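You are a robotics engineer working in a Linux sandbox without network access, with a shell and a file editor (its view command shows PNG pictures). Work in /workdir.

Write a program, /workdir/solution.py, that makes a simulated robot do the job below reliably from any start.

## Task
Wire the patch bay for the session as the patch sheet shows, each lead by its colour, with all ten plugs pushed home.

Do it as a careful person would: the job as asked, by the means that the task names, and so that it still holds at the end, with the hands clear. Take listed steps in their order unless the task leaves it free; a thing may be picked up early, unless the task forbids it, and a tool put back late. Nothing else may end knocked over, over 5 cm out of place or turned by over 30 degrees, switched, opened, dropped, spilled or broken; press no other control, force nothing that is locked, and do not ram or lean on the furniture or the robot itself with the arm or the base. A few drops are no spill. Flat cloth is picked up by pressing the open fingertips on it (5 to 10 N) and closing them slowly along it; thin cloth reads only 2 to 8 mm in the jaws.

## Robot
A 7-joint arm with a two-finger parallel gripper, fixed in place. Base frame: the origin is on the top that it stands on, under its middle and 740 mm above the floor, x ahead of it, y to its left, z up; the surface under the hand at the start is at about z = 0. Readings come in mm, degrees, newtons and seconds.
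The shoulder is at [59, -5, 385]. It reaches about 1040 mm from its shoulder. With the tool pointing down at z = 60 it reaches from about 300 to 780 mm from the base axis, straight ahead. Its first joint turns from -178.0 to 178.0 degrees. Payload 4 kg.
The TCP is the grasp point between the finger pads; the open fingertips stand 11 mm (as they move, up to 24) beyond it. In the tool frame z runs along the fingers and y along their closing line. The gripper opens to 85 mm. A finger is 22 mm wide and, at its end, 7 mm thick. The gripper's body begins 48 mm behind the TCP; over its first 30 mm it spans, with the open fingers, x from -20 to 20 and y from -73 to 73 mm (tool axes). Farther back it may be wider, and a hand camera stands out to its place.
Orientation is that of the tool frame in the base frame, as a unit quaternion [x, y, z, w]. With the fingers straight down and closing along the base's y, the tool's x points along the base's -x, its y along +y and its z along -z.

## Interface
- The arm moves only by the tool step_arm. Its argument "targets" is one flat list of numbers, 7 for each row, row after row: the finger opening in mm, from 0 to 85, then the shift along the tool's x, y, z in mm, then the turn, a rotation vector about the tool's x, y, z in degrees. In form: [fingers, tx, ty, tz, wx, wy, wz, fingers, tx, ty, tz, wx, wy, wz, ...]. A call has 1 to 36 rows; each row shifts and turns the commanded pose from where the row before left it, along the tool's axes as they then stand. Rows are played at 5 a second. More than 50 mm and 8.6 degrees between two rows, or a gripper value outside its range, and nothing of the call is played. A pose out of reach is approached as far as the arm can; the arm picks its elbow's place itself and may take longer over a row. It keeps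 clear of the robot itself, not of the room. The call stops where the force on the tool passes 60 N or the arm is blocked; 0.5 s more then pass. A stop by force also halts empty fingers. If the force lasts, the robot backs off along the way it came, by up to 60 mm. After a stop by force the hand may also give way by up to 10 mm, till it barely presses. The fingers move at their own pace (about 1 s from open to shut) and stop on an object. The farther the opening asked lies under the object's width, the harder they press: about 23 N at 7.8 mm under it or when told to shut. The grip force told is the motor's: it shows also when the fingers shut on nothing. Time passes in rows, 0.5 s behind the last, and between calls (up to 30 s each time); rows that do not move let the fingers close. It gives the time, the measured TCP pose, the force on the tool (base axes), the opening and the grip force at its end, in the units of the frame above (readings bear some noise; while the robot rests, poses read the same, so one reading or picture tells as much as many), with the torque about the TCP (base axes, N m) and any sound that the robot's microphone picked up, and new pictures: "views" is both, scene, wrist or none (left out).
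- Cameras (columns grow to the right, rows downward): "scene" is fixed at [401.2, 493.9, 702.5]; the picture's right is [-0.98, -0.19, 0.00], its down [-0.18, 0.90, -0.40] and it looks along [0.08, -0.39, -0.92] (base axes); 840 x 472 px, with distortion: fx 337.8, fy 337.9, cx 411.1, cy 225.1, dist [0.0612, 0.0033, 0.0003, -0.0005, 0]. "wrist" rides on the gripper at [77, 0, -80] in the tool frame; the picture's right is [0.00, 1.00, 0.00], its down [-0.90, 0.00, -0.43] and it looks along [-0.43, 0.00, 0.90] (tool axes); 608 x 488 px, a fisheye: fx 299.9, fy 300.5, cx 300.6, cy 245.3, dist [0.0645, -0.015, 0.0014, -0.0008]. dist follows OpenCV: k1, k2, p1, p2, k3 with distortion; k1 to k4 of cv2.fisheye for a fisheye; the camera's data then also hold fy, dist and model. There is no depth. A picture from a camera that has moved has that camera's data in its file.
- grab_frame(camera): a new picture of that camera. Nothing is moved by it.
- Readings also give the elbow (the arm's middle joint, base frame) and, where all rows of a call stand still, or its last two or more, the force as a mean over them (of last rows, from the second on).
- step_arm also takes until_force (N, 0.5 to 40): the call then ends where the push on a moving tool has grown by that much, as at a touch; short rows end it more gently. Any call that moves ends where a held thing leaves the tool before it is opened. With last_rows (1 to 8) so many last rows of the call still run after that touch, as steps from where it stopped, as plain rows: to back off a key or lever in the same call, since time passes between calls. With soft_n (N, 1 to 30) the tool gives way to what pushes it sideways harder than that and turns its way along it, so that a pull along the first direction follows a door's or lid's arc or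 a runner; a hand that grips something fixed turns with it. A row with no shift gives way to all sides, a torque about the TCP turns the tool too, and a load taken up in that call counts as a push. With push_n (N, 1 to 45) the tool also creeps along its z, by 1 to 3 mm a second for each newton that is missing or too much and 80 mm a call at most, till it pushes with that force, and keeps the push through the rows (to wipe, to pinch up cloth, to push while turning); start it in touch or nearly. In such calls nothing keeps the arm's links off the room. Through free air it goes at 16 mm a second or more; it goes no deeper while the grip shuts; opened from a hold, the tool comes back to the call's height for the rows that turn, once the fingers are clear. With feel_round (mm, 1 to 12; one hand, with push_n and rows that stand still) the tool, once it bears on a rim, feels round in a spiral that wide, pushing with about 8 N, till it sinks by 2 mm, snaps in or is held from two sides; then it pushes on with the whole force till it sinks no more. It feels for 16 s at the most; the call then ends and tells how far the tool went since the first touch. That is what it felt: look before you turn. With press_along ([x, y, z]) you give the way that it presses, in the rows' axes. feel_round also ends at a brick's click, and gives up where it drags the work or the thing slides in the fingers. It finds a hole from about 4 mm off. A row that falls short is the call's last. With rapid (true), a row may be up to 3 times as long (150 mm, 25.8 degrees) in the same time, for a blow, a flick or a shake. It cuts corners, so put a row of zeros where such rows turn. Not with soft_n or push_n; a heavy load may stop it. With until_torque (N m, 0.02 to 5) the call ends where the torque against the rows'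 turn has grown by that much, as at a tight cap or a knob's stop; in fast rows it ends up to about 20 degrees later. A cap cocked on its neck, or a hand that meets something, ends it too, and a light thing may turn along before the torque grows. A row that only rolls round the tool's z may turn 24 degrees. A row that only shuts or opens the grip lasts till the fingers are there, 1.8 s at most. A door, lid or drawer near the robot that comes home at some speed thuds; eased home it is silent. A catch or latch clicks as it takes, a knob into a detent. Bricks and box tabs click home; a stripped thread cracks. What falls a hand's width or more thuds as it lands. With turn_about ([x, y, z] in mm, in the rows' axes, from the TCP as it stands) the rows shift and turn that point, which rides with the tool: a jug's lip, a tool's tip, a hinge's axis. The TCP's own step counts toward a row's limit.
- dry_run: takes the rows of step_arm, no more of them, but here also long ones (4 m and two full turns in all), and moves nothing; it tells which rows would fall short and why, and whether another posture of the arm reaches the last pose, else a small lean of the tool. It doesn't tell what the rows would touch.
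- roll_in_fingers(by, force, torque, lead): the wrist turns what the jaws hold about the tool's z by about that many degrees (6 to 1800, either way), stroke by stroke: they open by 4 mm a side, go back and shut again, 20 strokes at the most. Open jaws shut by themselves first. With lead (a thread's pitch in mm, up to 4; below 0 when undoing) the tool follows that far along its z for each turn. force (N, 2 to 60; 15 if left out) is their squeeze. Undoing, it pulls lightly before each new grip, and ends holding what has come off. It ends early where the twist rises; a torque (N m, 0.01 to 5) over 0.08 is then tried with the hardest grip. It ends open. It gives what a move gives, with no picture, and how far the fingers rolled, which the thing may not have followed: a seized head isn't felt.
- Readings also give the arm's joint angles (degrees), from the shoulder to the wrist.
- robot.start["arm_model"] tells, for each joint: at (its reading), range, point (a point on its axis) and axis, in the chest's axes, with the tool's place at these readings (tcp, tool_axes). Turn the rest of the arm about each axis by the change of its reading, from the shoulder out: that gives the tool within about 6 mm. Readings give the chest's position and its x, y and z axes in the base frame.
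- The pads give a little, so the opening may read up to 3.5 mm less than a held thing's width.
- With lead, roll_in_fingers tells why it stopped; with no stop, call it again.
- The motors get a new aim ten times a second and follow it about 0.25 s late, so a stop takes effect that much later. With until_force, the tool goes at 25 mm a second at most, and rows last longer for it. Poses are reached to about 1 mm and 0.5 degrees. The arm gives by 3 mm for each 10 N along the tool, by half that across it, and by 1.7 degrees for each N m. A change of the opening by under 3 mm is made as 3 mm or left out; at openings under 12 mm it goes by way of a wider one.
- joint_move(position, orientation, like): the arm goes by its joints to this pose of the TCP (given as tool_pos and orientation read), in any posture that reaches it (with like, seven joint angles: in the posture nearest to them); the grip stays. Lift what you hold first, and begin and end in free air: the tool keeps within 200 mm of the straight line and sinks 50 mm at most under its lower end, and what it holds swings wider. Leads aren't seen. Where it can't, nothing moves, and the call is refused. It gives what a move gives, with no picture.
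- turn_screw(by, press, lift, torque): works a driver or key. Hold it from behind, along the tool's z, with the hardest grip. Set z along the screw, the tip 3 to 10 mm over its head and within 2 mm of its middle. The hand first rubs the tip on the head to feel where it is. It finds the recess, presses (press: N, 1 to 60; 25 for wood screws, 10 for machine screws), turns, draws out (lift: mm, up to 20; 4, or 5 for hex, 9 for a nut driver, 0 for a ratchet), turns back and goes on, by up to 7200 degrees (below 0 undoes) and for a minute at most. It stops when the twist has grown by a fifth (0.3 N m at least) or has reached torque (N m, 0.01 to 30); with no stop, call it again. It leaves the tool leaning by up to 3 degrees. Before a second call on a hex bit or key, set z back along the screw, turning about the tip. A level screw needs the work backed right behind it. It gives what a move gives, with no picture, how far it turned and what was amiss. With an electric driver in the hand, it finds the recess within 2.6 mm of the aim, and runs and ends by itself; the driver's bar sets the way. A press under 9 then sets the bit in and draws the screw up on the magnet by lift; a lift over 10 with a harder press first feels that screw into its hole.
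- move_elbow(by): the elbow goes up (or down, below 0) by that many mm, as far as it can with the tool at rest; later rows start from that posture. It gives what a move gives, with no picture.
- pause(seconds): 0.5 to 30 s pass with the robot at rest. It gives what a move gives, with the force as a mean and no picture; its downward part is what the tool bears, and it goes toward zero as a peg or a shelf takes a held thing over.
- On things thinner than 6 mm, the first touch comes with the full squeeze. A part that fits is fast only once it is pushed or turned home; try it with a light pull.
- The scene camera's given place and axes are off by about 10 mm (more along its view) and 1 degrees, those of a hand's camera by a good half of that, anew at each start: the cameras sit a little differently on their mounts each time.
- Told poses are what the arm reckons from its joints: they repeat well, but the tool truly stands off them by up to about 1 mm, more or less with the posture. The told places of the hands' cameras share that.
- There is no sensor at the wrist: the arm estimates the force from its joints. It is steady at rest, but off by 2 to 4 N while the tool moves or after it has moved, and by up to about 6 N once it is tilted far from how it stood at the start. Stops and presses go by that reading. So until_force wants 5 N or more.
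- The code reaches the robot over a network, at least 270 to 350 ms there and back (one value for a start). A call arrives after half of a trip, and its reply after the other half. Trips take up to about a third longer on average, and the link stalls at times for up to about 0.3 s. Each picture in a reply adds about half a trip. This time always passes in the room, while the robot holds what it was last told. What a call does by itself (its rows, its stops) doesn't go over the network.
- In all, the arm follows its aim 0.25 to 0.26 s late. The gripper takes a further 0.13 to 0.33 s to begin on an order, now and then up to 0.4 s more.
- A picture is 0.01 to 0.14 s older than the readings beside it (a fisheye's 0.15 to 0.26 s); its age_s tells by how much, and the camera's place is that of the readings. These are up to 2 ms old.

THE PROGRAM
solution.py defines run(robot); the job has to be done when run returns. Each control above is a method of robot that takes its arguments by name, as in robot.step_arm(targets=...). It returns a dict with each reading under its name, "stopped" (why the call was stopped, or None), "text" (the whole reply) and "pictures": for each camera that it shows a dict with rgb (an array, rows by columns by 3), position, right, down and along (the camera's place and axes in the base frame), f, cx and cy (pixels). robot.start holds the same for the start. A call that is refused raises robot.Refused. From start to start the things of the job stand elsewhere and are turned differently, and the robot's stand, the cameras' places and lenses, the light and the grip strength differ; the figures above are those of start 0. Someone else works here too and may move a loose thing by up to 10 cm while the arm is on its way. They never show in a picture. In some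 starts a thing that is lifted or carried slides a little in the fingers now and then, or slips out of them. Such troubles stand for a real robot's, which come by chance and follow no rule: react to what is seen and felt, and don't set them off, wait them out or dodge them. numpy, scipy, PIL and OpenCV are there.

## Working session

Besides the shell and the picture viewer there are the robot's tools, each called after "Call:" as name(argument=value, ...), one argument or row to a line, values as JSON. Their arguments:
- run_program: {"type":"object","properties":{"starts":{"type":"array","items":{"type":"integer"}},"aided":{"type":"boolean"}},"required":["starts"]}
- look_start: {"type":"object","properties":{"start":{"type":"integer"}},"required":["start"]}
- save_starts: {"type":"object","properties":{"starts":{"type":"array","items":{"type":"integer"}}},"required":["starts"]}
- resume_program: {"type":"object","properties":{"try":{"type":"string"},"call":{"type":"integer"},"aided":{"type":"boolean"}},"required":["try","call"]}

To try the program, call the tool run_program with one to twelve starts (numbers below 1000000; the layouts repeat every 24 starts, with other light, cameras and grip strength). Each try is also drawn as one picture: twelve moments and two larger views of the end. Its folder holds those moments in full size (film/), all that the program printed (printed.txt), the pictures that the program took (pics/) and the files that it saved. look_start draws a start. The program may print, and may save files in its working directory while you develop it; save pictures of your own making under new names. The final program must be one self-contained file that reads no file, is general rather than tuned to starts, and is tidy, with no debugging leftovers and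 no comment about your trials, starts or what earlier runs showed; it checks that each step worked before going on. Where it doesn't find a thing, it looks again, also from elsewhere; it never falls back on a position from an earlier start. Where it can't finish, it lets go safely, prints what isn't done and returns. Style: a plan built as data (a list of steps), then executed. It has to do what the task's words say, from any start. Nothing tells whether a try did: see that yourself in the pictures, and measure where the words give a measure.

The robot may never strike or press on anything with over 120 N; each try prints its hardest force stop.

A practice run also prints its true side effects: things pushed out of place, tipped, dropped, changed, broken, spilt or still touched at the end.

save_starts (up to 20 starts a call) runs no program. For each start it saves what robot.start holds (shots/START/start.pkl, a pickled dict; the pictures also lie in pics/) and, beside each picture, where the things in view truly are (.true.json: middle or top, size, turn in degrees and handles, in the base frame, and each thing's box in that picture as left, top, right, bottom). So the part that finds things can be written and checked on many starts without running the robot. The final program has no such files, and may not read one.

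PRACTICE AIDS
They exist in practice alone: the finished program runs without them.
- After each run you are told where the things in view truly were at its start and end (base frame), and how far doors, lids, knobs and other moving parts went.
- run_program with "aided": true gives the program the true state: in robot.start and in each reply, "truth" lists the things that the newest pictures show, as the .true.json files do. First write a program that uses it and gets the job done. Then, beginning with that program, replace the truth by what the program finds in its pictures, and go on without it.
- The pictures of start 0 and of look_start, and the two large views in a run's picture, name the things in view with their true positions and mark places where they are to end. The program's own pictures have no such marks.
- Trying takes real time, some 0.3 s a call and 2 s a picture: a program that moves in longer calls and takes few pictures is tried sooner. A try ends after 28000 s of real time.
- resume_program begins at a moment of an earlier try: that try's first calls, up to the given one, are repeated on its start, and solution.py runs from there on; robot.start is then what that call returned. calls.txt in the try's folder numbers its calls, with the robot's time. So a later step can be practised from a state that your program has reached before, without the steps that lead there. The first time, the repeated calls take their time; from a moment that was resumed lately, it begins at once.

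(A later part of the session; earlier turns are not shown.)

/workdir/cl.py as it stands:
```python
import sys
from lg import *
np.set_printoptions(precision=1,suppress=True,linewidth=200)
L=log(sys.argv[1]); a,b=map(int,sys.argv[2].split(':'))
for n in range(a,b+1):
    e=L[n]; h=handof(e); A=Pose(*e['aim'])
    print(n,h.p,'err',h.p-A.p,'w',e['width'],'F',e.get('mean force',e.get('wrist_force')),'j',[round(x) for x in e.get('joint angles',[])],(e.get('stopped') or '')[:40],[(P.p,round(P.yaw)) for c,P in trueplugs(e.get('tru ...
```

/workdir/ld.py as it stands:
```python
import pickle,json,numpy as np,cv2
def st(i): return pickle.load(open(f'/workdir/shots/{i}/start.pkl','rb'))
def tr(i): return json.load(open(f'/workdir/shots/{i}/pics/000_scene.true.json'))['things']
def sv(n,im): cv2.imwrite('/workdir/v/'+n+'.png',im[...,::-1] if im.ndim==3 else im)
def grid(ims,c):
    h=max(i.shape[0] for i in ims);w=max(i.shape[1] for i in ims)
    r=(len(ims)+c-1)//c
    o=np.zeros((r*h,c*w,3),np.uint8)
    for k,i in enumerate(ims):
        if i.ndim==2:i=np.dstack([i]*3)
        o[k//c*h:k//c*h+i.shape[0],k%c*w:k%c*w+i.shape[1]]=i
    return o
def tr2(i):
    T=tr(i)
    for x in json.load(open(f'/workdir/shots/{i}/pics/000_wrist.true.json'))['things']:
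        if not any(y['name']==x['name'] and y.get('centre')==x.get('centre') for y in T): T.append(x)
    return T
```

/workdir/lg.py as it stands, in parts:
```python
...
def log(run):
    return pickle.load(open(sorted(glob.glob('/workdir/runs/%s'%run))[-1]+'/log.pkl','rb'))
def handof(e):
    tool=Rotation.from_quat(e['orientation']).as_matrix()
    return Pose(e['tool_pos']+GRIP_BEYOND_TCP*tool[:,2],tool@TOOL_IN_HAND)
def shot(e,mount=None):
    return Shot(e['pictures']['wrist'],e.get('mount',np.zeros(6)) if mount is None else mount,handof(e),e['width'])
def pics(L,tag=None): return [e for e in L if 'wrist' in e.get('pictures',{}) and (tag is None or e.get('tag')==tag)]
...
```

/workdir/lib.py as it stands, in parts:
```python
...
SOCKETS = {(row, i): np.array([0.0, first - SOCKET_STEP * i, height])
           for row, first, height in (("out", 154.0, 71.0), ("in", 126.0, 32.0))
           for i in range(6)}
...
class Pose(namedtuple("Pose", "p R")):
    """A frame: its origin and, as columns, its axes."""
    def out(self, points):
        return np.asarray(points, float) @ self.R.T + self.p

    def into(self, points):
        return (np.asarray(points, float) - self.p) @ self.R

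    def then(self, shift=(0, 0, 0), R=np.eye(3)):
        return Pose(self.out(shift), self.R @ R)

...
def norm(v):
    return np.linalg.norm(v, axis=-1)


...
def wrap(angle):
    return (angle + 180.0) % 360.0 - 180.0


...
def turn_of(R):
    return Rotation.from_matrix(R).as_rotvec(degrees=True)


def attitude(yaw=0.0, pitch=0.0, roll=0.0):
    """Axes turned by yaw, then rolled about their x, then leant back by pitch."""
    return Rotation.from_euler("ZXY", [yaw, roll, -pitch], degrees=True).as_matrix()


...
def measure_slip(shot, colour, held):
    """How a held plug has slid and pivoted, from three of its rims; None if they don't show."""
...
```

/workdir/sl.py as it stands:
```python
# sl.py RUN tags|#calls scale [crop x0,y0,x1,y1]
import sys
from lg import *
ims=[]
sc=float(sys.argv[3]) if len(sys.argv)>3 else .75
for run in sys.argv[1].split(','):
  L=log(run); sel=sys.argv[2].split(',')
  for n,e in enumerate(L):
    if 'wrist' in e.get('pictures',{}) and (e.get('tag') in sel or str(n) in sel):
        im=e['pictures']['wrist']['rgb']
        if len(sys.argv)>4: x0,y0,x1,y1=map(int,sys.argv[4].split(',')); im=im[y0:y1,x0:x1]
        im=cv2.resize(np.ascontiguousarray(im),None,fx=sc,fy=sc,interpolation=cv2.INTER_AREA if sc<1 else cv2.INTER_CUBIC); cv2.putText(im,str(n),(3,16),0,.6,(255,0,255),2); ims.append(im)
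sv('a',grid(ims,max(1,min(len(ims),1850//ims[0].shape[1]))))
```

```bash
cd /workdir && python3 sm.py 014_start0 9:52; echo; python3 sm.py 014_start0 91:118; python3 cl.py 014_start0 96:99; echo; python3 sm.py 014_start0 208:278 | grep -v push
```

```text
9 survey {yellow: [(-7,-289,21),(-22,-250,21)],blue: [(212,-337,-16)],white: [(10,-464,18),(-4,-424,19)]} {(green,red)}
9 ===== green (out,1)
9 choose [((1,324,5),(92,s50/26[18,5])),((-3,363,5),(150,s110/18[27,0]))]
10 choose [((-2,364,5),(150,s110/18[27,0])),((2,325,6),(185,s50/20[18,5]))]
11 choose [((-2,363,5),(150,s110/18[27,0])),((2,325,6),(185,s50/20[18,5]))]
16 grip s110/18[27,0] short -0.2 w 6.4 [-36.9 0. -4.9]
17 park (-110,210,30)
20 STOP stopped in row 7: the held thing left the tool; the commanded pose is [780.2,273.1,31.4] [-1.1,1.8,-1.0]
22 choose [((-110,210,30),(14,s0/26[9,0]))]
23 choose [((-74,182,-29),(9,s0/26[6,0]))]
24 choose [((-75,181,-32),(9,s0/26[6,0])),((-50,277,-8),(46,s0/26[18,0]))]
27 grip s0/26[6,0] short -0.2 w 13.6 [ 5.5 -0. -2.1]
29 bay [0. 0.2] -0.2 7
29 slip [1.3 7.6]
30 hole [-0.2 0.5] roll 0.0
30 slip [0.4 1.6]
31 enter [ 4.3 -0.1 -0.1] [-1.7 -0.7 -1.4]
32 enter [ 3.1 0.2 -1.6] [-2.4 -0.2 0.1]
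33 enter [ 3.5 -0.4 1.4] [-3.9 -0.7 -1.7]
34 enter [ 3.1 1. -0.4] [-4.3 -1.7 0.2]
35 enter [ 3.6 -2. -0.2] [-3.7 1.4 -0.9]
36 enter [ 1.9 -1.1 -4.7] [-4.6 1.9 -1.7]
37 enter [ 2. -1.5 5.1] [-5.3 3. -2.2]
38 TROUBLE the plug did not find its socket
38 park (-110,90,60)
44 ===== green (out,1)
44 choose [((-110,90,60),(0,s0/26[0,0]))]
45 choose [((-149,126,59),(0,s0/26[0,0])),((-105,90,49),(0,s0/26[0,0]))]
48 grip s0/26[0,0] short -0.4 w 13.6 [ 4.9 0. -0.1]
50 bay [ 0.5 -0.3] 0.2 7
50 slip [-0.2 3. ]
51 hole [0.3 0.2] roll 0.0
51 slip [0.6 1.2]
52 enter [ 6.3 -0.4 -0.1] [-0. -1.3 0.8]

91 gap 0.49999999999999845
91 ===== yellow (in,0)
91 choose [((-125,-177,-62),(0,s0/26[0,0]))]
92 choose [((-126,-175,-62),(0,s0/26[0,0]))]
95 grip s0/26[0,0] short -0.2 w 13.6 [ 4.6 0. -0.3]
97 bay [1.5 0.7] 0.6 5
97 slip [-0.4 -1.4]
98 TROUBLE the plug was lost or caught before its socket
98 park (-70,-90,0)
104 ===== yellow (in,0)
104 choose [((-70,-90,0),(0,s0/26[0,0]))]
105 choose [((-51,-101,-37),(6,s0/26[0,-5]))]
106 choose [((-51,-101,-34),(5,s0/26[0,-5]))]
109 grip s0/26[0,-5] short -0.1 w 13.6 [ 4.9 0. -1.9]
111 bay [-1. -1.2] -0.6 5
111 slip [ 1.2 -4.2]
112 TROUBLE the plug was lost or caught before its socket
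112 park (-70,-90,0)
118 ===== yellow (in,0)
118 choose [((-70,-90,0),(0,s0/26[0,0]))]
96 [393.1 376.1 112.2] err [-0.2 -0.3 -0. ] w 13.6 F [-1.92, 0.92, -1.0] j [46, 46, -4, 94, 5, 40, -32]  []
97 [681.  285.4 150.7] err [0.4 0.6 0.7] w 13.6 F [-2.25, 1.03, -2.27] j [19, 66, -20, 40, 19, 75, 50]  [(array([680.3, 280.9, 150. ]), -98)]
98 [674.7 292.6 130.4] err [-6.3  4.8 98.2] w 13.6 F [-2.5, 0.7, -3.9] j [21, 84, -23, 4, 14, 102, 61]  [(array([674.3, 287.9, 129. ]), -98)]
99 [471.7 310.2 113.2] err [ 5.3 -2.5 -0.5] w 13.6 F [-0.83, 1.13, -0.9] j [27, 49, -17, 90, 19, 45, 30]  []

208 gap 0.4999999999999921
208 ===== white (in,4)
208 choose [((10,-465,18),(15,s0/26[0,-15])),((-4,-425,19),(10,s0/26[0,-10]))]
209 choose [((11,-464,19),(15,s0/26[0,-15])),((-3,-424,18),(10,s0/26[0,-10]))]
212 grip s0/26[0,-10] short 0.2 w 14.0 [ 4.5 0. -3.3]
214 bay [-0.5 0. ] 0.0 1
214 slip [ 4.5 19.8]
214 TROUBLE the plug sits badly in the fingers
214 park (-70,-240,0)
220 ===== white (in,4)
220 choose [((-70,-240,0),(0,s0/26[0,0]))]
221 choose [((-92,-342,-28),(1,s0/26[0,0])),((-71,-239,0),(0,s0/26[0,0]))]
224 grip s0/26[0,0] short 0.2 w 13.6 [ 4.8 0. -0.5]
226 bay [0. 0.] 0.0 1
226 slip [2.3 9. ]
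227 hole [0.8 0.7] roll 27.0
227 slip [-2.3 -8.2]
228 enter [3.9 0. 0.1] [-4.5 -1.5 0.7]
229 enter [ 3.7 0.2 -2.3] [-4.9 -1. 0.5]
230 enter [4. 0.3 2.3] [-4.2 -1.3 -1.3]
231 enter [ 3.9 2.7 -0.2] [-3.5 -1.3 -0.4]
232 enter [ 4. -2.4 -0.4] [-3.6 -1.5 -1.9]
233 enter [ 3.9 -0. -5.2] [-3.9 -1.8 -0.5]
234 enter [ 3.8 -0. 4.8] [-3.9 -1.3 -1.7]
235 TROUBLE the plug did not find its socket
235 park (-70,-240,0)
241 ===== white (in,4)
241 choose [((-70,-240,0),(0,s0/26[0,0]))]
242 choose [((-62,-314,-11),(0,s0/26[0,0])),((-70,-240,2),(0,s0/26[0,0]))]
245 grip s0/26[0,0] short 0.1 w 14.0 [ 5.4 0. -0.5]
247 bay [0. 0.] 0.2 1
247 slip [1.6 7. ]
248 hole None roll 27.0
248 slip [-1.6 -5.8]
249 enter [ 9.1 -1. -0.4] [-0.1 -1.7 2.8]
256 gap 0.5000000000000208
256 ===== white (out,5)
256 choose [((-118,-247,-55),(0,s0/26[0,0]))]
257 choose [((-118,-246,-55),(0,s0/26[0,0]))]
260 grip s0/26[0,0] short -0.4 w 13.6 [ 5.3 -0. -0.1]
262 bay [ 0. -1.2] 0.0 2
262 slip [1.7 9.2]
263 hole [0.3 0.2] roll 0.0
263 slip [-2. -8.2]
264 enter [ 3.5 -0. -0.5] [-6. -1.3 -1.8]
265 enter [ 3.4 -0.2 -2.9] [-5.5 -1.7 -1.6]
266 enter [ 3.3 -0.2 1.5] [-5.9 0.2 -2.7]
267 enter [ 3.7 2. -0.9] [-6.8 1.3 -3.6]
268 enter [ 3.4 -3. -0.8] [-6.8 -0.8 -0.6]
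269 enter [ 3.5 -0.4 -5.7] [-4.8 -2.1 0.2]
270 enter [ 3.3 -1. 4.2] [-7.1 -0.7 -1.3]
271 TROUBLE the plug did not find its socket
271 park (-70,-240,0)
277 ===== white (out,5)
277 choose [((-70,-240,0),(0,s0/26[0,0]))]
278 choose [((-63,-243,-34),(0,s0/26[0,0]))]
```

```bash
cd /workdir && cat > t17.py <<'EOF'
import sys
from lg import *
np.set_printoptions(precision=1,suppress=True,linewidth=200)
D={}
for d in sorted(glob.glob('runs/'+sys.argv[1])):
    L=log(d[5:])
    for n,e in enumerate(L):
        if e.get('tag')=='grip': H=Pose(*e['held'])
        if e.get('tag') in ('high','standoff') and e['width']>12:
            h=handof(e); c=e['step'][0]
            T=[x for x in e['truth'] if x['name'].endswith('plug') and norm(h.into(x['centre'])-[14,0,0])<15]
            if not T: continue
            sl=measure_slip(shot(e),c,H); P=h.then(*H)
            q=P.into(T[0]['centre']); pit=np.degrees(np.arcsin(P.R[2,0])); tl=T[0]['tilt']-90
            err=None if sl is None else sl-[q[0]-9,tl-pit]
            if sl is not None: D.setdefault((e['tag'],c),[]).append(err)
            if sl is None or abs(err[1])>2.5: print(d[9:],n,e['tag'],c,'true',q-[9,0,0],'tilt',tl,'-',round(pit,1),'yaw',round(wrap(T[0]['yaw']+90-P.yaw)),'meas',sl)
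for k in sorted(D): v=np.array(D[k]); print(k,len(v),np.median(v,0),v.min(0),v.max(0))
EOF
python3 t17.py '014*'; python3 sl.py 014_start0 29,30,214,226,227,262,263 2 200,150,400,400
```

```text
start0 214 high white true [-0.7 -0.2  0.1] tilt -10 - -10.2 yaw 1 meas [ 4.5 19.8]
start0 226 high white true [-0.3 -0.3  0.7] tilt 0 - -0.3 yaw 0 meas [2.3 9. ]
start0 247 high white true [0.3 0.1 0. ] tilt 0 - 0.2 yaw 1 meas [1.6 7. ]
start0 262 high white true [-0.8  0.1  0.2] tilt 0 - -0.1 yaw 0 meas [1.7 9.2]
start0 284 high white true [-0.2  0.   0.4] tilt 1 - 0.2 yaw 0 meas [1.5 8.4]
start14 134 high red true [-9.1 -0.1  6.6] tilt -26 - -10.0 yaw -13 meas [  5.3 -11.6]
start14 135 standoff red true [-9.5 -0.2  6.5] tilt -5 - 11.4 yaw -3 meas [  5.7 -11.4]
start14 167 standoff red true [-3.6  0.3  2.5] tilt -3 - 6.7 yaw 0 meas [ 3.  -6.4]
start4 105 high green true [15.1  0.1 -0.2] tilt -5 - -4.8 yaw 5 meas None
start4 119 standoff green true [-1.9  0.2  1.4] tilt -1 - 6.8 yaw -1 meas [ 1.4 -5.2]
start4 179 high white true [1.  0.2 0.6] tilt 0 - 0.0 yaw -1 meas [ 3.9 20.2]
start4 192 high white true [ 0.6 -0.6  0.3] tilt 0 - -0.1 yaw -1 meas [ 4.  21.2]
start4 205 high white true [ 0.2 -0.4  0.3] tilt 0 - -0.1 yaw -1 meas [ 3.4 21.2]
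start4 218 high white true [ 0.5 -0.1  0.4] tilt 0 - 0.1 yaw -1 meas [ 4.3 21.2]
start4 239 high white true [-0.1  0.4 -0.2] tilt 0 - -0.1 yaw 0 meas [ 3.  19.6]
start4 252 high white true [ 0.2 -0.3  0.1] tilt 0 - -0.1 yaw -1 meas [ 3.7 20.8]
start4 265 high white true [-0.2  0.3 -0.3] tilt 0 - 0.2 yaw 0 meas [ 3.5 21.2]
start4 278 high white true [ 0.5  0.1 -0.2] tilt 0 - 0.0 yaw -1 meas [ 3.6 21.2]
start7 33 high yellow true [-3.9  0.3  4.1] tilt -2 - 0.2 yaw 0 meas [0.1 1.8]
start7 34 standoff yellow true [-3.8 -0.6  4.7] tilt -4 - -1.7 yaw -1 meas [0.5 3.4]
start9 97 standoff green true [-1.   0.7  1.1] tilt -2 - 5.9 yaw 1 meas [ 1.8 -4.6]
start9 169 high white true [-0.3 -0.1  0.2] tilt 0 - -0.2 yaw 0 meas [ 1.9 10.4]
start9 191 high white true [-0.7  1.  -0.2] tilt 0 - -0.0 yaw -1 meas [ 2.2 13.8]
start9 213 high white true [0.4 0.1 0.2] tilt 0 - 0.2 yaw 0 meas [ 1.9 10.8]
start9 235 high white true [-0.2  0.7  0.8] tilt 5 - 0.1 yaw 2 meas [ 0.9 14.4]
start9 256 high white true [-0.   0.6 -0.5] tilt 0 - -0.1 yaw 0 meas [ 2.1 11.4]
start9 278 high white true [ 0.  -0.  -0.3] tilt 0 - 0.0 yaw 0 meas [ 2.5 11.6]
start9 300 high white true [-1.   1.1  0.4] tilt -1 - -0.2 yaw -1 meas [ 2. 11.]
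start9 322 high white true [-0.8  0.9  0.1] tilt -2 - -0.2 yaw -1 meas [ 3.2 14. ]
('high', 'blue') 12 [-0.1 -0.6] [-0.6 -1.2] [1.2 0.4]
('high', 'green') 11 [-0.2 -0.8] [-0.5 -1.7] [4.5 1.2]
('high', 'red') 12 [-0.1 -1. ] [-1.  -1.3] [14.4  4.4]
('high', 'white') 29 [ 2.5 11. ] [-0.3 -0.3] [ 5.2 21.4]
('high', 'yellow') 19 [ 0.1 -0.4] [-1.1 -1.9] [4. 4.]
('standoff', 'blue') 12 [-0.  0.] [-0.7 -0.9] [1.9 0.9]
('standoff', 'green') 11 [0.7 0.3] [-0.8 -0.9] [4.6 3.3]
('standoff', 'red') 12 [0.2 0.4] [-0.8 -1.2] [15.2  5. ]
('standoff', 'white') 19 [-0.   0.7] [-0.7 -0.5] [1.5 1.2]
('standoff', 'yellow') 12 [0.1 0.3] [-1.2 -0.3] [4.3 5.7]
```

View /workdir/v/a.png

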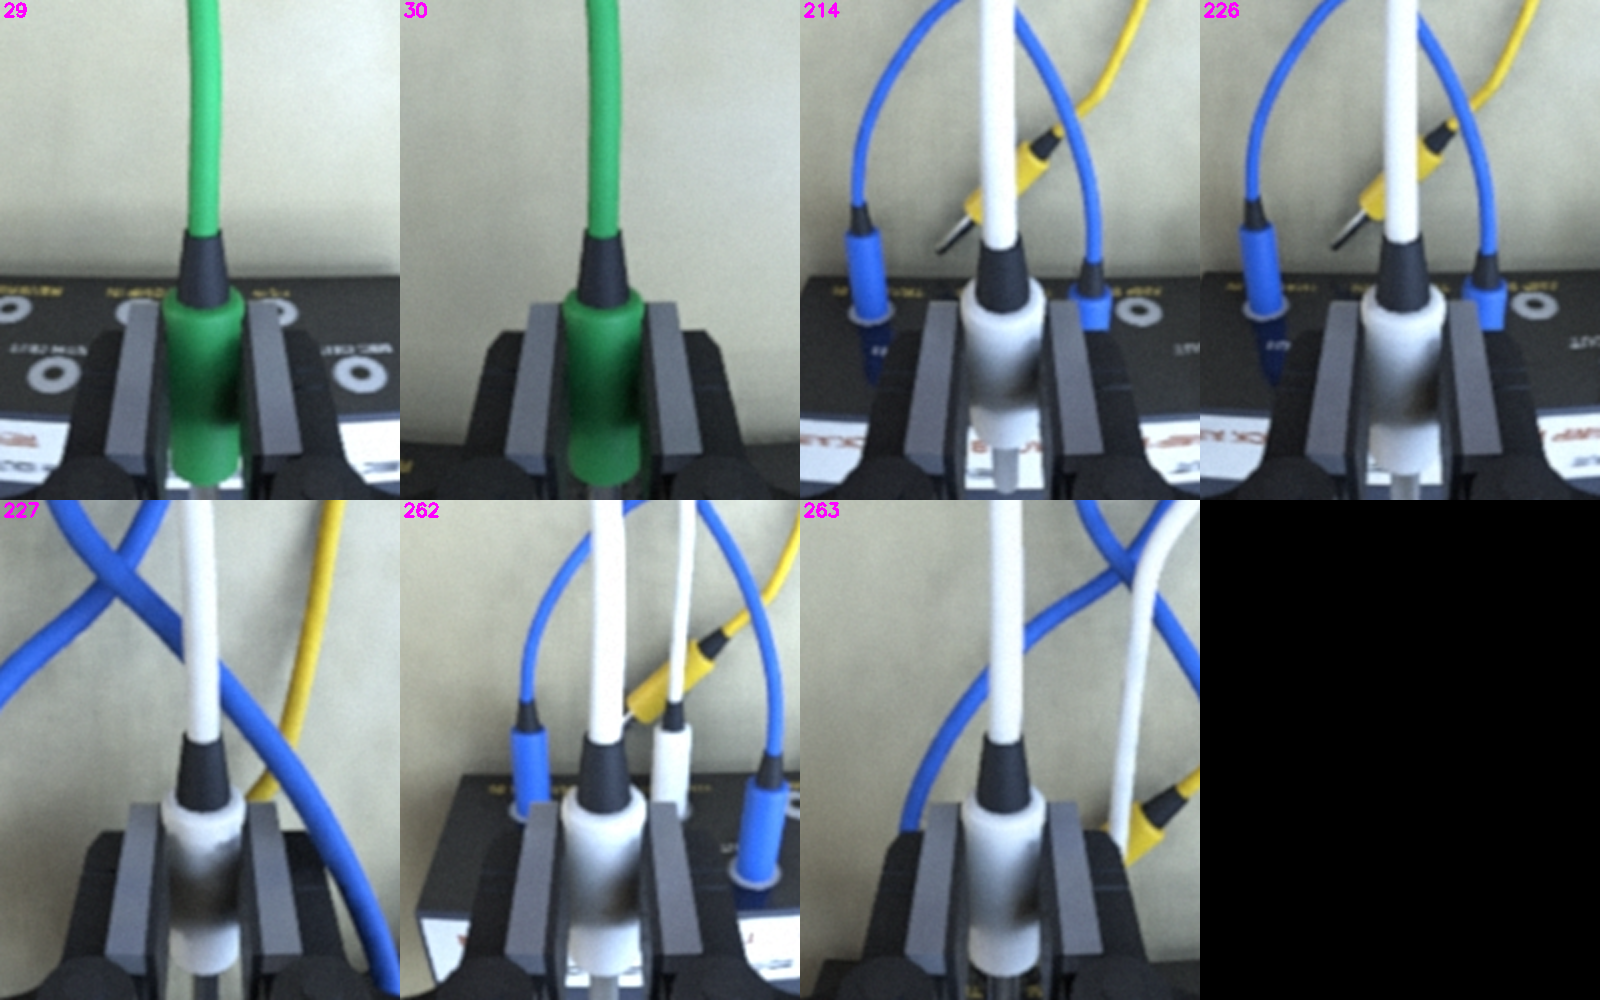

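```bash
cd /workdir && cat > tp.py <<'EOF'
# tp.py RUN a:b  true tip of the held plug against its socket
import sys
from lg import *
np.set_printoptions(precision=1,suppress=True,linewidth=200)
L=log(sys.argv[1]); a,b=map(int,sys.argv[2].split(':'))
for n in range(a,b+1):
    e=L[n]; h=handof(e); bay=Pose(*e['bay']); A=Pose(*e['aim'])
    T=[x for x in e.get('truth',[]) if x['name'].endswith('plug') and norm(h.into(x['centre'])-[14,0,0])<25]
    o=[n,'hand',bay.into(h.p)-SOCKETS[e['step'][1]],turn_of(bay.R.T@h.R),'aim',bay.into(A.p)-SOCKETS[e['step'][1]],turn_of(bay.R.T@A.R),'w',e['width'],'F',np.array(e.get('mean force',e.get('wrist_force',[0,0,0])))@bay.R,'T',(np.array(e.get('wrist_torque',[0,0,0]))@bay.R*100).round()]
    for x in T:
        P=Pose(np.array(x['centre']),attitude(x['yaw']+90,x['tilt']-90)); o+=['tip',bay.into(P.out(40*X))-SOCKETS[e['step'][1]],x['tilt']-90,round(wrap(x['yaw']+90-bay.yaw))]
    print(*o)
EOF
python3 tp.py 014_start0 263:266; python3 tp.py 014_start0 30:33; python3 tp.py 014_start0 51:52;  python3 sm.py 014_start7 27:60; python3 tp.py 014_start7 34:42
```

```text
263 hand [-83.6  -0.8   0.1] [-0.1  9.1  0.2] aim [-80.9   0.    0.1] [-0.   9.2  0. ] w 13.6 F [-0.5 -1.3 -1.5] T [ 15. -23.   0.] tip [-30.4  -4.7  -8.3] -9 -5
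264 hand [-52.5  -0.1   0.2] [0.3 9.8 0.1] aim [-48.9   0.1  -0.7] [ 0.   8.9 -0.1] w 13.6 F [-6.5 -2.6 -3.3] T [ 35. -14.  -3.] tip [ 0.7 -3.9 -8.3] -9 -5
265 hand [-52.5  -0.1  -2.4] [ 0.3  9.7 -0.1] aim [-48.9   0.1  -3.2] [ 0.   8.9 -0.1] w 13.6 F [-6.  -3.1 -3. ] T [ 38. -11.  -4.] tip [  0.7  -3.9 -11.3] -9 -5
266 hand [-52.6  -0.3   2.2] [0.3 9.8 0.1] aim [-48.9   0.1   1.8] [ 0.   8.9 -0.1] w 13.6 F [-6.4 -1.2 -4.2] T [ 23.  -1. -13.] tip [ 0.7 -3.9 -6.3] -9 -5
30 hand [-81.8   0.1   1.8] [0.2 7.3 0.1] aim [-80.5   0.    2.1] [ 0.   7.6 -0. ] w 13.6 F [-1.  -1.8 -0.6] T [ 29. -23.  -9.] tip [-106.9    0.2    1. ] 0 180
31 hand [-51.6  -0.2   1.8] [-0.   9.   0.1] aim [-48.9   0.1   1.3] [ 0.   8.9 -0.1] w 13.6 F [-2.7 -2.6 -2. ] T [ 13. -30. -12.] tip [-76.4  -1.2  -0.4] -2 -179
32 hand [-52.7  -0.1   0.5] [0.1 9.2 0.3] aim [-48.9   0.1  -1.2] [ 0.   8.9 -0.1] w 13.6 F [-3.4 -2.1 -0.5] T [ 34. -12. -10.] tip [-78.5  -0.4  -2.4] -2 -179
33 hand [-52.4  -0.3   3.4] [ 0.2  9.1 -0.1] aim [-48.9   0.1   3.8] [ 0.   8.9 -0.1] w 13.6 F [-5.  -2.5 -2.4] T [ 36. -22.   5.] tip [-77.4  -1.3   0.6] -2 -179
51 hand [-79.5   0.4  -0.3] [-0.2  2.9 -0.2] aim [-78.7   0.    0.1] [0. 3. 0.] w 13.6 F [-1.1 -1.3 -1.1] T [ 22. -30.  -6.] tip [-106.     1.2    0. ] 0 180
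52 hand [-48.   -0.   -0.4] [-0.   3.8 -0.4] aim [-47.3   0.1  -0.6] [ 0.   3.9 -0.1] w 13.6 F [-1.1 -2.6 -0.4] T [ 15. -13. -14.] tip [-74.6   0.1   0. ] 0 180
27 gap 0.9996573249755337
27 ===== yellow (in,0)
27 choose [((-104,-269,-62),(0,s0/26[0,0]))]
28 choose [((-105,-265,-66),(49,s0/26[0,0]))]
31 grip s0/26[0,0] short 2.8 w 14.1 [ 5.3 0. -3.6]
33 bay [ 1. -1.3] 0.0 6
33 slip [0.1 1.8]
34 hole [2. 0.5] roll 0.0
34 slip [0.4 1.6]
35 enter [ 5. -0.8 -0.6] [-0.9 -0.9 -0.1]
36 push [14.6 -1.4 -1.6] [-14.1 1.9 0.7] []
37 push [15.5 -1.6 -2.1] [-20.1 2.6 -0.7] []
41 gap 22.31215666324908
46 push [ 8.9 -1.7 -2. ] [-22.9 0.3 -0.9] []
47 TROUBLE the plug jammed in its socket
47 park (-110,60,0)
53 ===== yellow (in,0)
54 gap None
55 gap None
56 gap None
56 TROUBLE the plug is not in its socket
57 ===== yellow (in,0)
57 choose [((-110,60,0),(0,s0/26[0,0]))]
58 choose [((-104,82,57),(1,s0/26[0,0]))]
59 choose [((-103,80,56),(0,s0/26[0,0]))]
34 hand [-79.9  -0.9   3.2] [-0.   1.7  0.2] aim [-79.2   0.    3.6] [ 0.   1.8 -0. ] w 13.7 F [ 0.3 -0.   0. ] T [  4. -11.  10.] tip [-29.5  -2.4   1.2] -4 -1
35 hand [-49.5  -0.7   2.9] [-0.4  3.3 -0.1] aim [-47.6   0.1   2.9] [ 0.   3.1 -0.1] w 13.7 F [-0.6 -0.9 -0.1] T [  5. -28.  -8.] tip [ 0.8 -2.2 -0.5] -5 -1
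36 hand [-39.9  -2.1   2. ] [0.1 3.4 0.7] aim [-24.6  -0.3   0.6] [ 0.   2.4 -0.2] w 13.7 F [-13.8   1.9   0.7] T [-3.  5.  6.] tip [10.1 -2.3  0.2] -4 0
37 hand [-39.   -2.1   1.7] [0.  3.6 0.6] aim [-18.6  -0.2   0.2] [ 0.   2.2 -0.3] w 13.7 F [-19.8   2.6  -0.6] T [29. 16. 11.] tip [11.5 -2.5 -0.8] -4 0
38 hand [-39.2  -1.5   1.4] [ 0.   3.1 -0.1] aim [-39.   -0.8   3. ] [ 0.   3.4 -0. ] w 13.7 F [ 4.7 -2.4 -0.6] T [25. 20. -6.] tip [10.9 -2.4 -0.1] -3 -1
39 hand [-41.3  -1.6   2.7] [-0.3  3.6 -0.1] aim [-39.   -0.8   3. ] [ 0.   3.4 -0. ] w 21.2 F [ 2.9 -1.  -0.2] T [-3. 20. -1.] tip [ 8.2 -2.7  0.8] 4 3
40 hand [-35.8  -1.4  92.3] [-0.2  3.6 -0.1] aim [-33.7  -0.8  92.8] [ 0.   3.4 -0. ] w 21.2 F [ 0.9 -0.1  0.8] T [-22.  -6.  -2.]
41 hand [-18.6   0.3 158.1] [ 0.  -0.2  0. ] aim [-20.  -0. 158.] [0. 0. 0.] w 26.5 F [ 0.2 -0.8  1. ] T [  8. -25.  -6.]
42 hand [-45.4  -0.  104.8] [ 0.  -0.2  0. ] aim [-46.3  -0.  105. ] [0. 0. 0.] w 26.5 F [ 1.3 -0.   0.3] T [-8. 33. -9.]
```

```bash
cd /workdir && python3 sm.py 014_start7 103:143 | grep -v push; echo; python3 sm.py 014_start14 176:208 | grep -v 'choose \[\]'; python3 cl.py 014_start14 178:182; python3 sl.py 014_start7 104,118,132,133,134,135,136,139,140 0.75
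```

```text
103 gap 0.5000000000000357
103 ===== red (out,0)
103 choose [((91,221,-9),(198,s110/18[9,20]))]
104 choose [((97,260,-12),(185,s110/18[12,5])),((91,219,-11),(211,s178/17[12,0]))]
105 choose [((97,259,-12),(175,s110/18[12,5])),((91,218,-12),(241,s110/13[-10,30]))]
110 grip s110/18[12,5] short 0.0 w 6.3 [-37.3 0. -7.1]
111 park (-70,-270,0)
116 choose [((-70,-270,0),(0,s0/26[0,0]))]
117 choose [((-67,-269,0),(0,s0/26[0,0])),((-122,-176,65),(0,s0/26[0,0]))]
118 choose [((-67,-269,0),(0,s0/26[0,0])),((-123,-176,66),(0,s0/26[0,0]))]
121 grip s0/26[0,0] short -0.3 w 13.7 [ 4.3 -0. 0. ]
123 bay [ 1.5 -0.7] -0.2 5
123 slip [-0.2 -1.2]
124 hole [ 0.8 -0. ] roll 0.0
124 slip [0.1 1.6]
125 enter [ 7.6 -0.7 0.2] [-0.3 -3.6 -1. ]
132 gap 1.025834273283378
132 ===== red (in,1)
132 choose [((-67,-269,0),(0,s0/26[0,0]))]
133 not seen from close
134 choose []
135 choose [((-224,21,-113),(90,rake[0,0]>50))]
136 choose [((-223,22,-112),(90,rake[0,0]>49))]
139 raked [ 0.2 0. -0.2]
140 choose [((-269,41,-112),(0,s0/26[0,0]))]
141 not seen from close
142 choose []
143 choose []

176 gap 3.474309117372513e-14
176 ===== green (in,2)
176 choose [((19,360,3),(146,s110/18[24,0])),((16,402,3),None)]
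177 choose [((19,359,2),(147,s110/18[24,0])),((17,401,1),None)]
182 grip s110/18[24,0] short -0.0 w 0.0 [-38. -0. -5.7]
184 TROUBLE the fingers did not close on the plug alone
185 ===== green (in,2)
185 choose [((19,359,2),(191,s110/18[24,0])),((17,401,1),None)]
186 choose [((16,400,0),None),((20,366,3),(197,s110/18[27,0]))]
191 grip s110/18[27,0] short -0.1 w 0.0 [-38.1 -0. -6. ]
193 TROUBLE the fingers did not close on the plug alone
194 ===== green (in,2)
194 choose [((16,400,0),None),((20,366,3),(240,s110/18[27,0]))]
195 choose [((17,399,-1),None),((21,371,6),(199,s110/18[27,0]))]
200 grip s110/18[27,0] short 0.3 w 0.0 [-37.8 0. -5.8]
202 TROUBLE the fingers did not close on the plug alone
203 ===== green (in,2)
203 choose [((17,399,-1),None),((21,371,6),(240,s110/18[27,0]))]
204 choose [((16,400,1),None),((20,376,6),None)]
205 choose [((21,378,8),None),((17,401,-1),None)]
206 choose [((16,398,0),None),((20,375,8),None)]
178 [ 748.  -484.7   32.8] err [ 0.1 -0.1 -0.3] w 18.3 F [0.61, 0.38, -0.97] j [-40, 84, -28, 29, 39, 48, 69]  []
179 [ 755.2 -490.4   13.1] err [0.7 0.3 0.2] w 18.3 F [0.4, 0.63, -1.1] j [-38, 88, -29, 21, 38, 50, 72]  []
180 [ 755.2 -490.4   13.1] err [0.5 0.2 0.1] w 13.3 F [0.22, 0.71, -1.1] j [-38, 88, -29, 21, 38, 50, 72]  []
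181 [ 755.6 -491.6   11. ] err [ 0.4 -0.3  0.2] w 13.3 F [0.55, 0.48, -1.61] j [-38, 89, -29, 20, 38, 50, 72]  []
182 [ 755.3 -492.7   12.9] err [ 0.1 -1.4  2.1] w 0.0 F [-0.1, 0.37, -0.37] j [-38, 89, -29, 20, 38, 50, 72]  []
```

View /workdir/v/a.png

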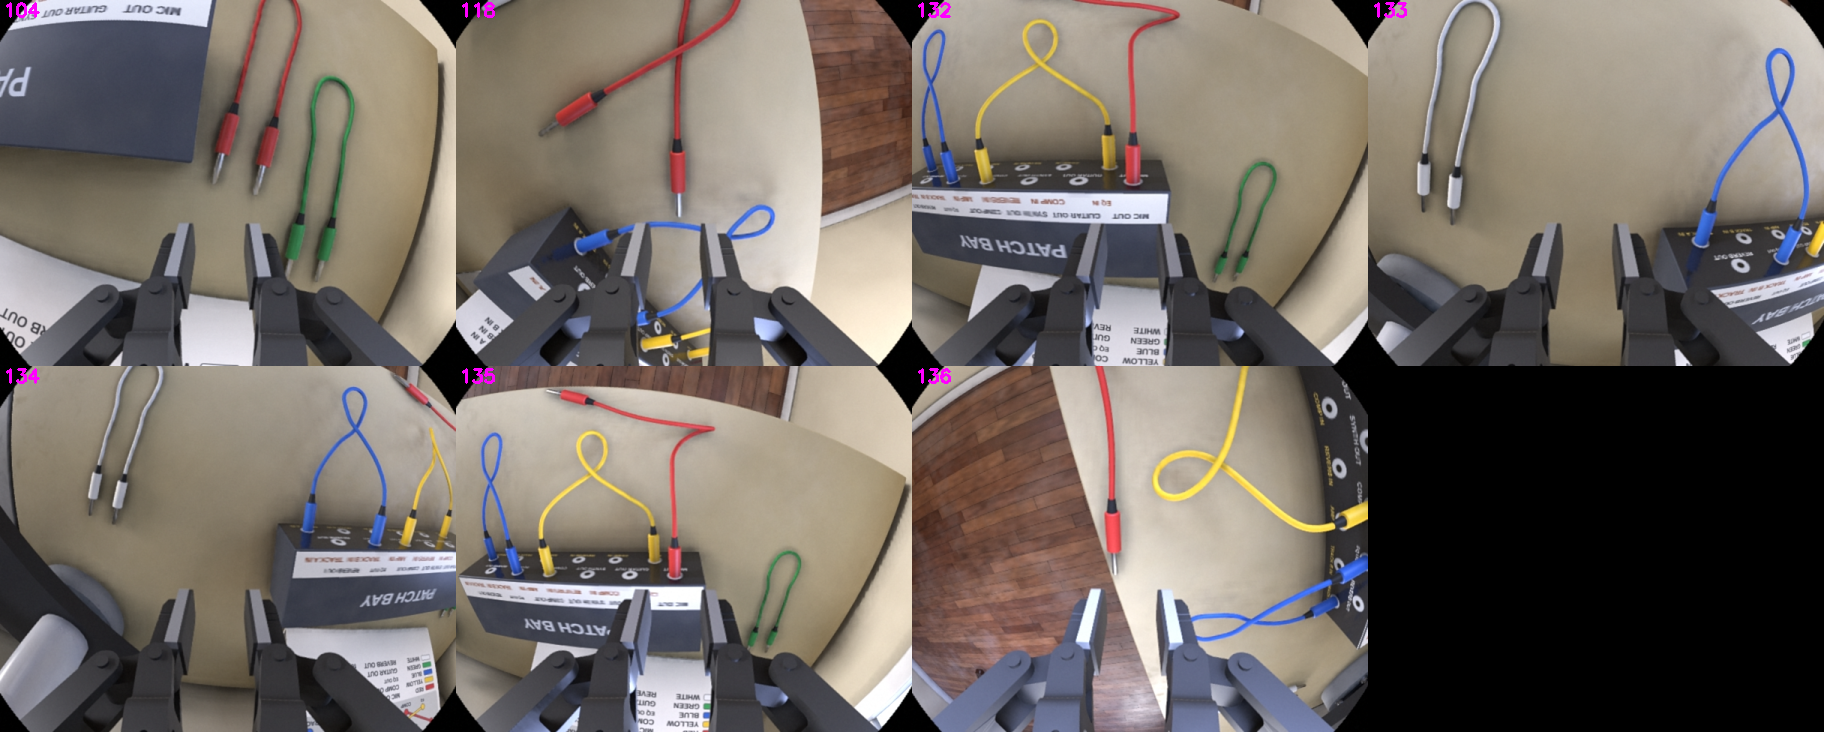

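```bash
cd /workdir && python3 sm.py 014_start14 25:31 ; python3 sm.py 014_start14 82:134 | grep -v 'push\|enter\|slip\|hole\|bay'; echo; python3 sm.py 014_start17 102:152 | grep -v 'push\|enter\|slip\|hole\|bay'; python3 - <<'EOF'
from lg import *
ims=[]
for r,ns in (('014_start14',(26,84,111,112,129)),('014_start17',(103,110,137,139))):
    L=log(r)
    for n in ns:
        while 'wrist' not in L[n]['pictures']: n-=1
        im=cv2.resize(L[n]['pictures']['wrist']['rgb'][:400],None,fx=.9,fy=.9); cv2.putText(im,r[9:]+' #%d'%n,(3,16),0,.6,(255,0,255),2); ims.append(im)
sv('a',grid(ims,3))
EOF
```

```text
25 gap 0.9999999999999829
25 ===== yellow (in,0)
25 choose [((-100,-181,-43),(0,s0/26[0,0]))]
26 choose [((-103,-182,-48),(110,s90/20[0,0]))]
29 grip s90/20[0,0] short -0.4 w 13.6 [-10.2 -0. -0.1]
30 park (-110,120,-60)
82 gap 0.5000000000000032
82 ===== red (out,0)
82 choose [((84,224,-12),None)]
83 choose [((93,263,-13),(96,s50/26[0,10])),((84,222,-13),(163,s154/17[6,0]))]
84 choose [((92,265,-10),(149,s110/18[6,5])),((84,224,-12),(163,s154/17[6,0]))]
85 choose [((84,223,-11),(169,s160/17[6,0]))]
90 grip s160/17[6,0] short -0.5 w 4.0 [108.1 -5.1 -0.7]
91 park (-70,60,0)
96 choose [((-70,60,0),(0,s0/26[0,0]))]
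97 choose [((-87,148,16),(26,s0/20[0,0])),((-72,65,0),(0,s0/26[0,0]))]
100 grip s0/26[0,0] short 0.0 w 13.6 [ 5. 0. -0.5]
111 gap 0.4999999999999693
111 ===== red (in,1)
111 choose [((-35,198,21),None)]
112 choose [((-35,199,21),(135,s130/17[0,-5]))]
113 choose [((-35,198,21),(135,s130/17[0,-5]))]
115 STOP stopped in row 6: the force on the tool changed by as much as was aske [725.7,-264.3,38.7] [1.0,2.7,3.5]
115 TROUBLE the fingers landed on something beside the plug
116 ===== red (in,1)
116 choose [((-35,198,21),None)]
117 choose [((-33,199,22),(136,s136/17[0,0]))]
118 choose [((-33,200,22),(136,s136/17[0,0]))]
121 grip s136/17[0,0] short 2.4 w 4.0 [62.2 -4.2 -1.6]
122 park (-70,60,0)
127 choose [((-70,60,0),(0,s0/26[0,0]))]
128 choose [((-40,57,-12),(20,s0/20[0,-10]))]
129 choose [((-39,55,-10),(74,s0/20[0,-10]))]
132 grip s0/20[0,-10] short -0.9 w 13.6 [ 4.6 0. -2.4]

102 gap 0.49999999999995975
102 ===== green (in,2)
102 choose [((-67,340,4),(166,s110/18[27,0])),((-65,298,4),(142,s110/18[21,0]))]
103 choose [((-63,299,4),(142,s110/18[21,0])),((-66,342,4),(166,s110/18[27,0]))]
108 grip s110/18[21,0] short 0.0 w 6.4 [-36.5 -0. -3.5]
109 park (-70,-240,0)
114 choose [((-70,-240,0),(0,s0/26[0,0]))]
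115 choose [((-69,-241,1),(0,s0/26[0,0])),((-167,-83,67),(15,s0/26[0,0]))]
116 choose [((-70,-240,0),(9,s0/26[0,0])),((-168,-84,67),(145,s130/13[0,0]))]
117 choose [((-70,-240,1),(0,s0/26[0,0])),((-167,-83,67),(25,s0/26[0,0]))]
120 STOP stopped in row 5: the force on the tool changed by as much as was aske [660.8,-2.6,37.0] [-2.2,2.0,3.9]
120 TROUBLE the fingers landed on something beside the plug
121 ===== green (in,2)
121 choose [((-70,-240,1),(0,s0/26[0,0])),((-167,-83,67),(45,s0/26[0,0]))]
122 choose [((-70,-241,0),(12,s0/26[0,0])),((-168,-83,67),(110,s110/18[0,0]))]
123 choose [((-70,-241,0),(0,s0/26[0,0])),((-168,-84,66),(144,s110/18[0,0]))]
126 grip s0/26[0,0] short -0.6 w 13.4 [5.4 0. 0.1]
137 gap 0.5260056107956337
137 ===== green (out,1)
137 choose [((-49,36,1),(118,s50/20[13,-24]))]
138 choose [((-47,37,0),(183,s130/13[0,0]))]
139 choose [((-48,37,0),(156,s130/13[0,0]))]
144 grip s130/13[0,0] short -0.2 w 4.5 [49. -1.6 0.4]
145 park (-70,-240,0)
150 choose [((-70,-240,0),(0,s0/26[0,0]))]
151 choose [((-73,-208,-16),(3,s0/26[0,0]))]
152 choose [((-73,-207,-16),(0,s0/26[0,0]))]
```

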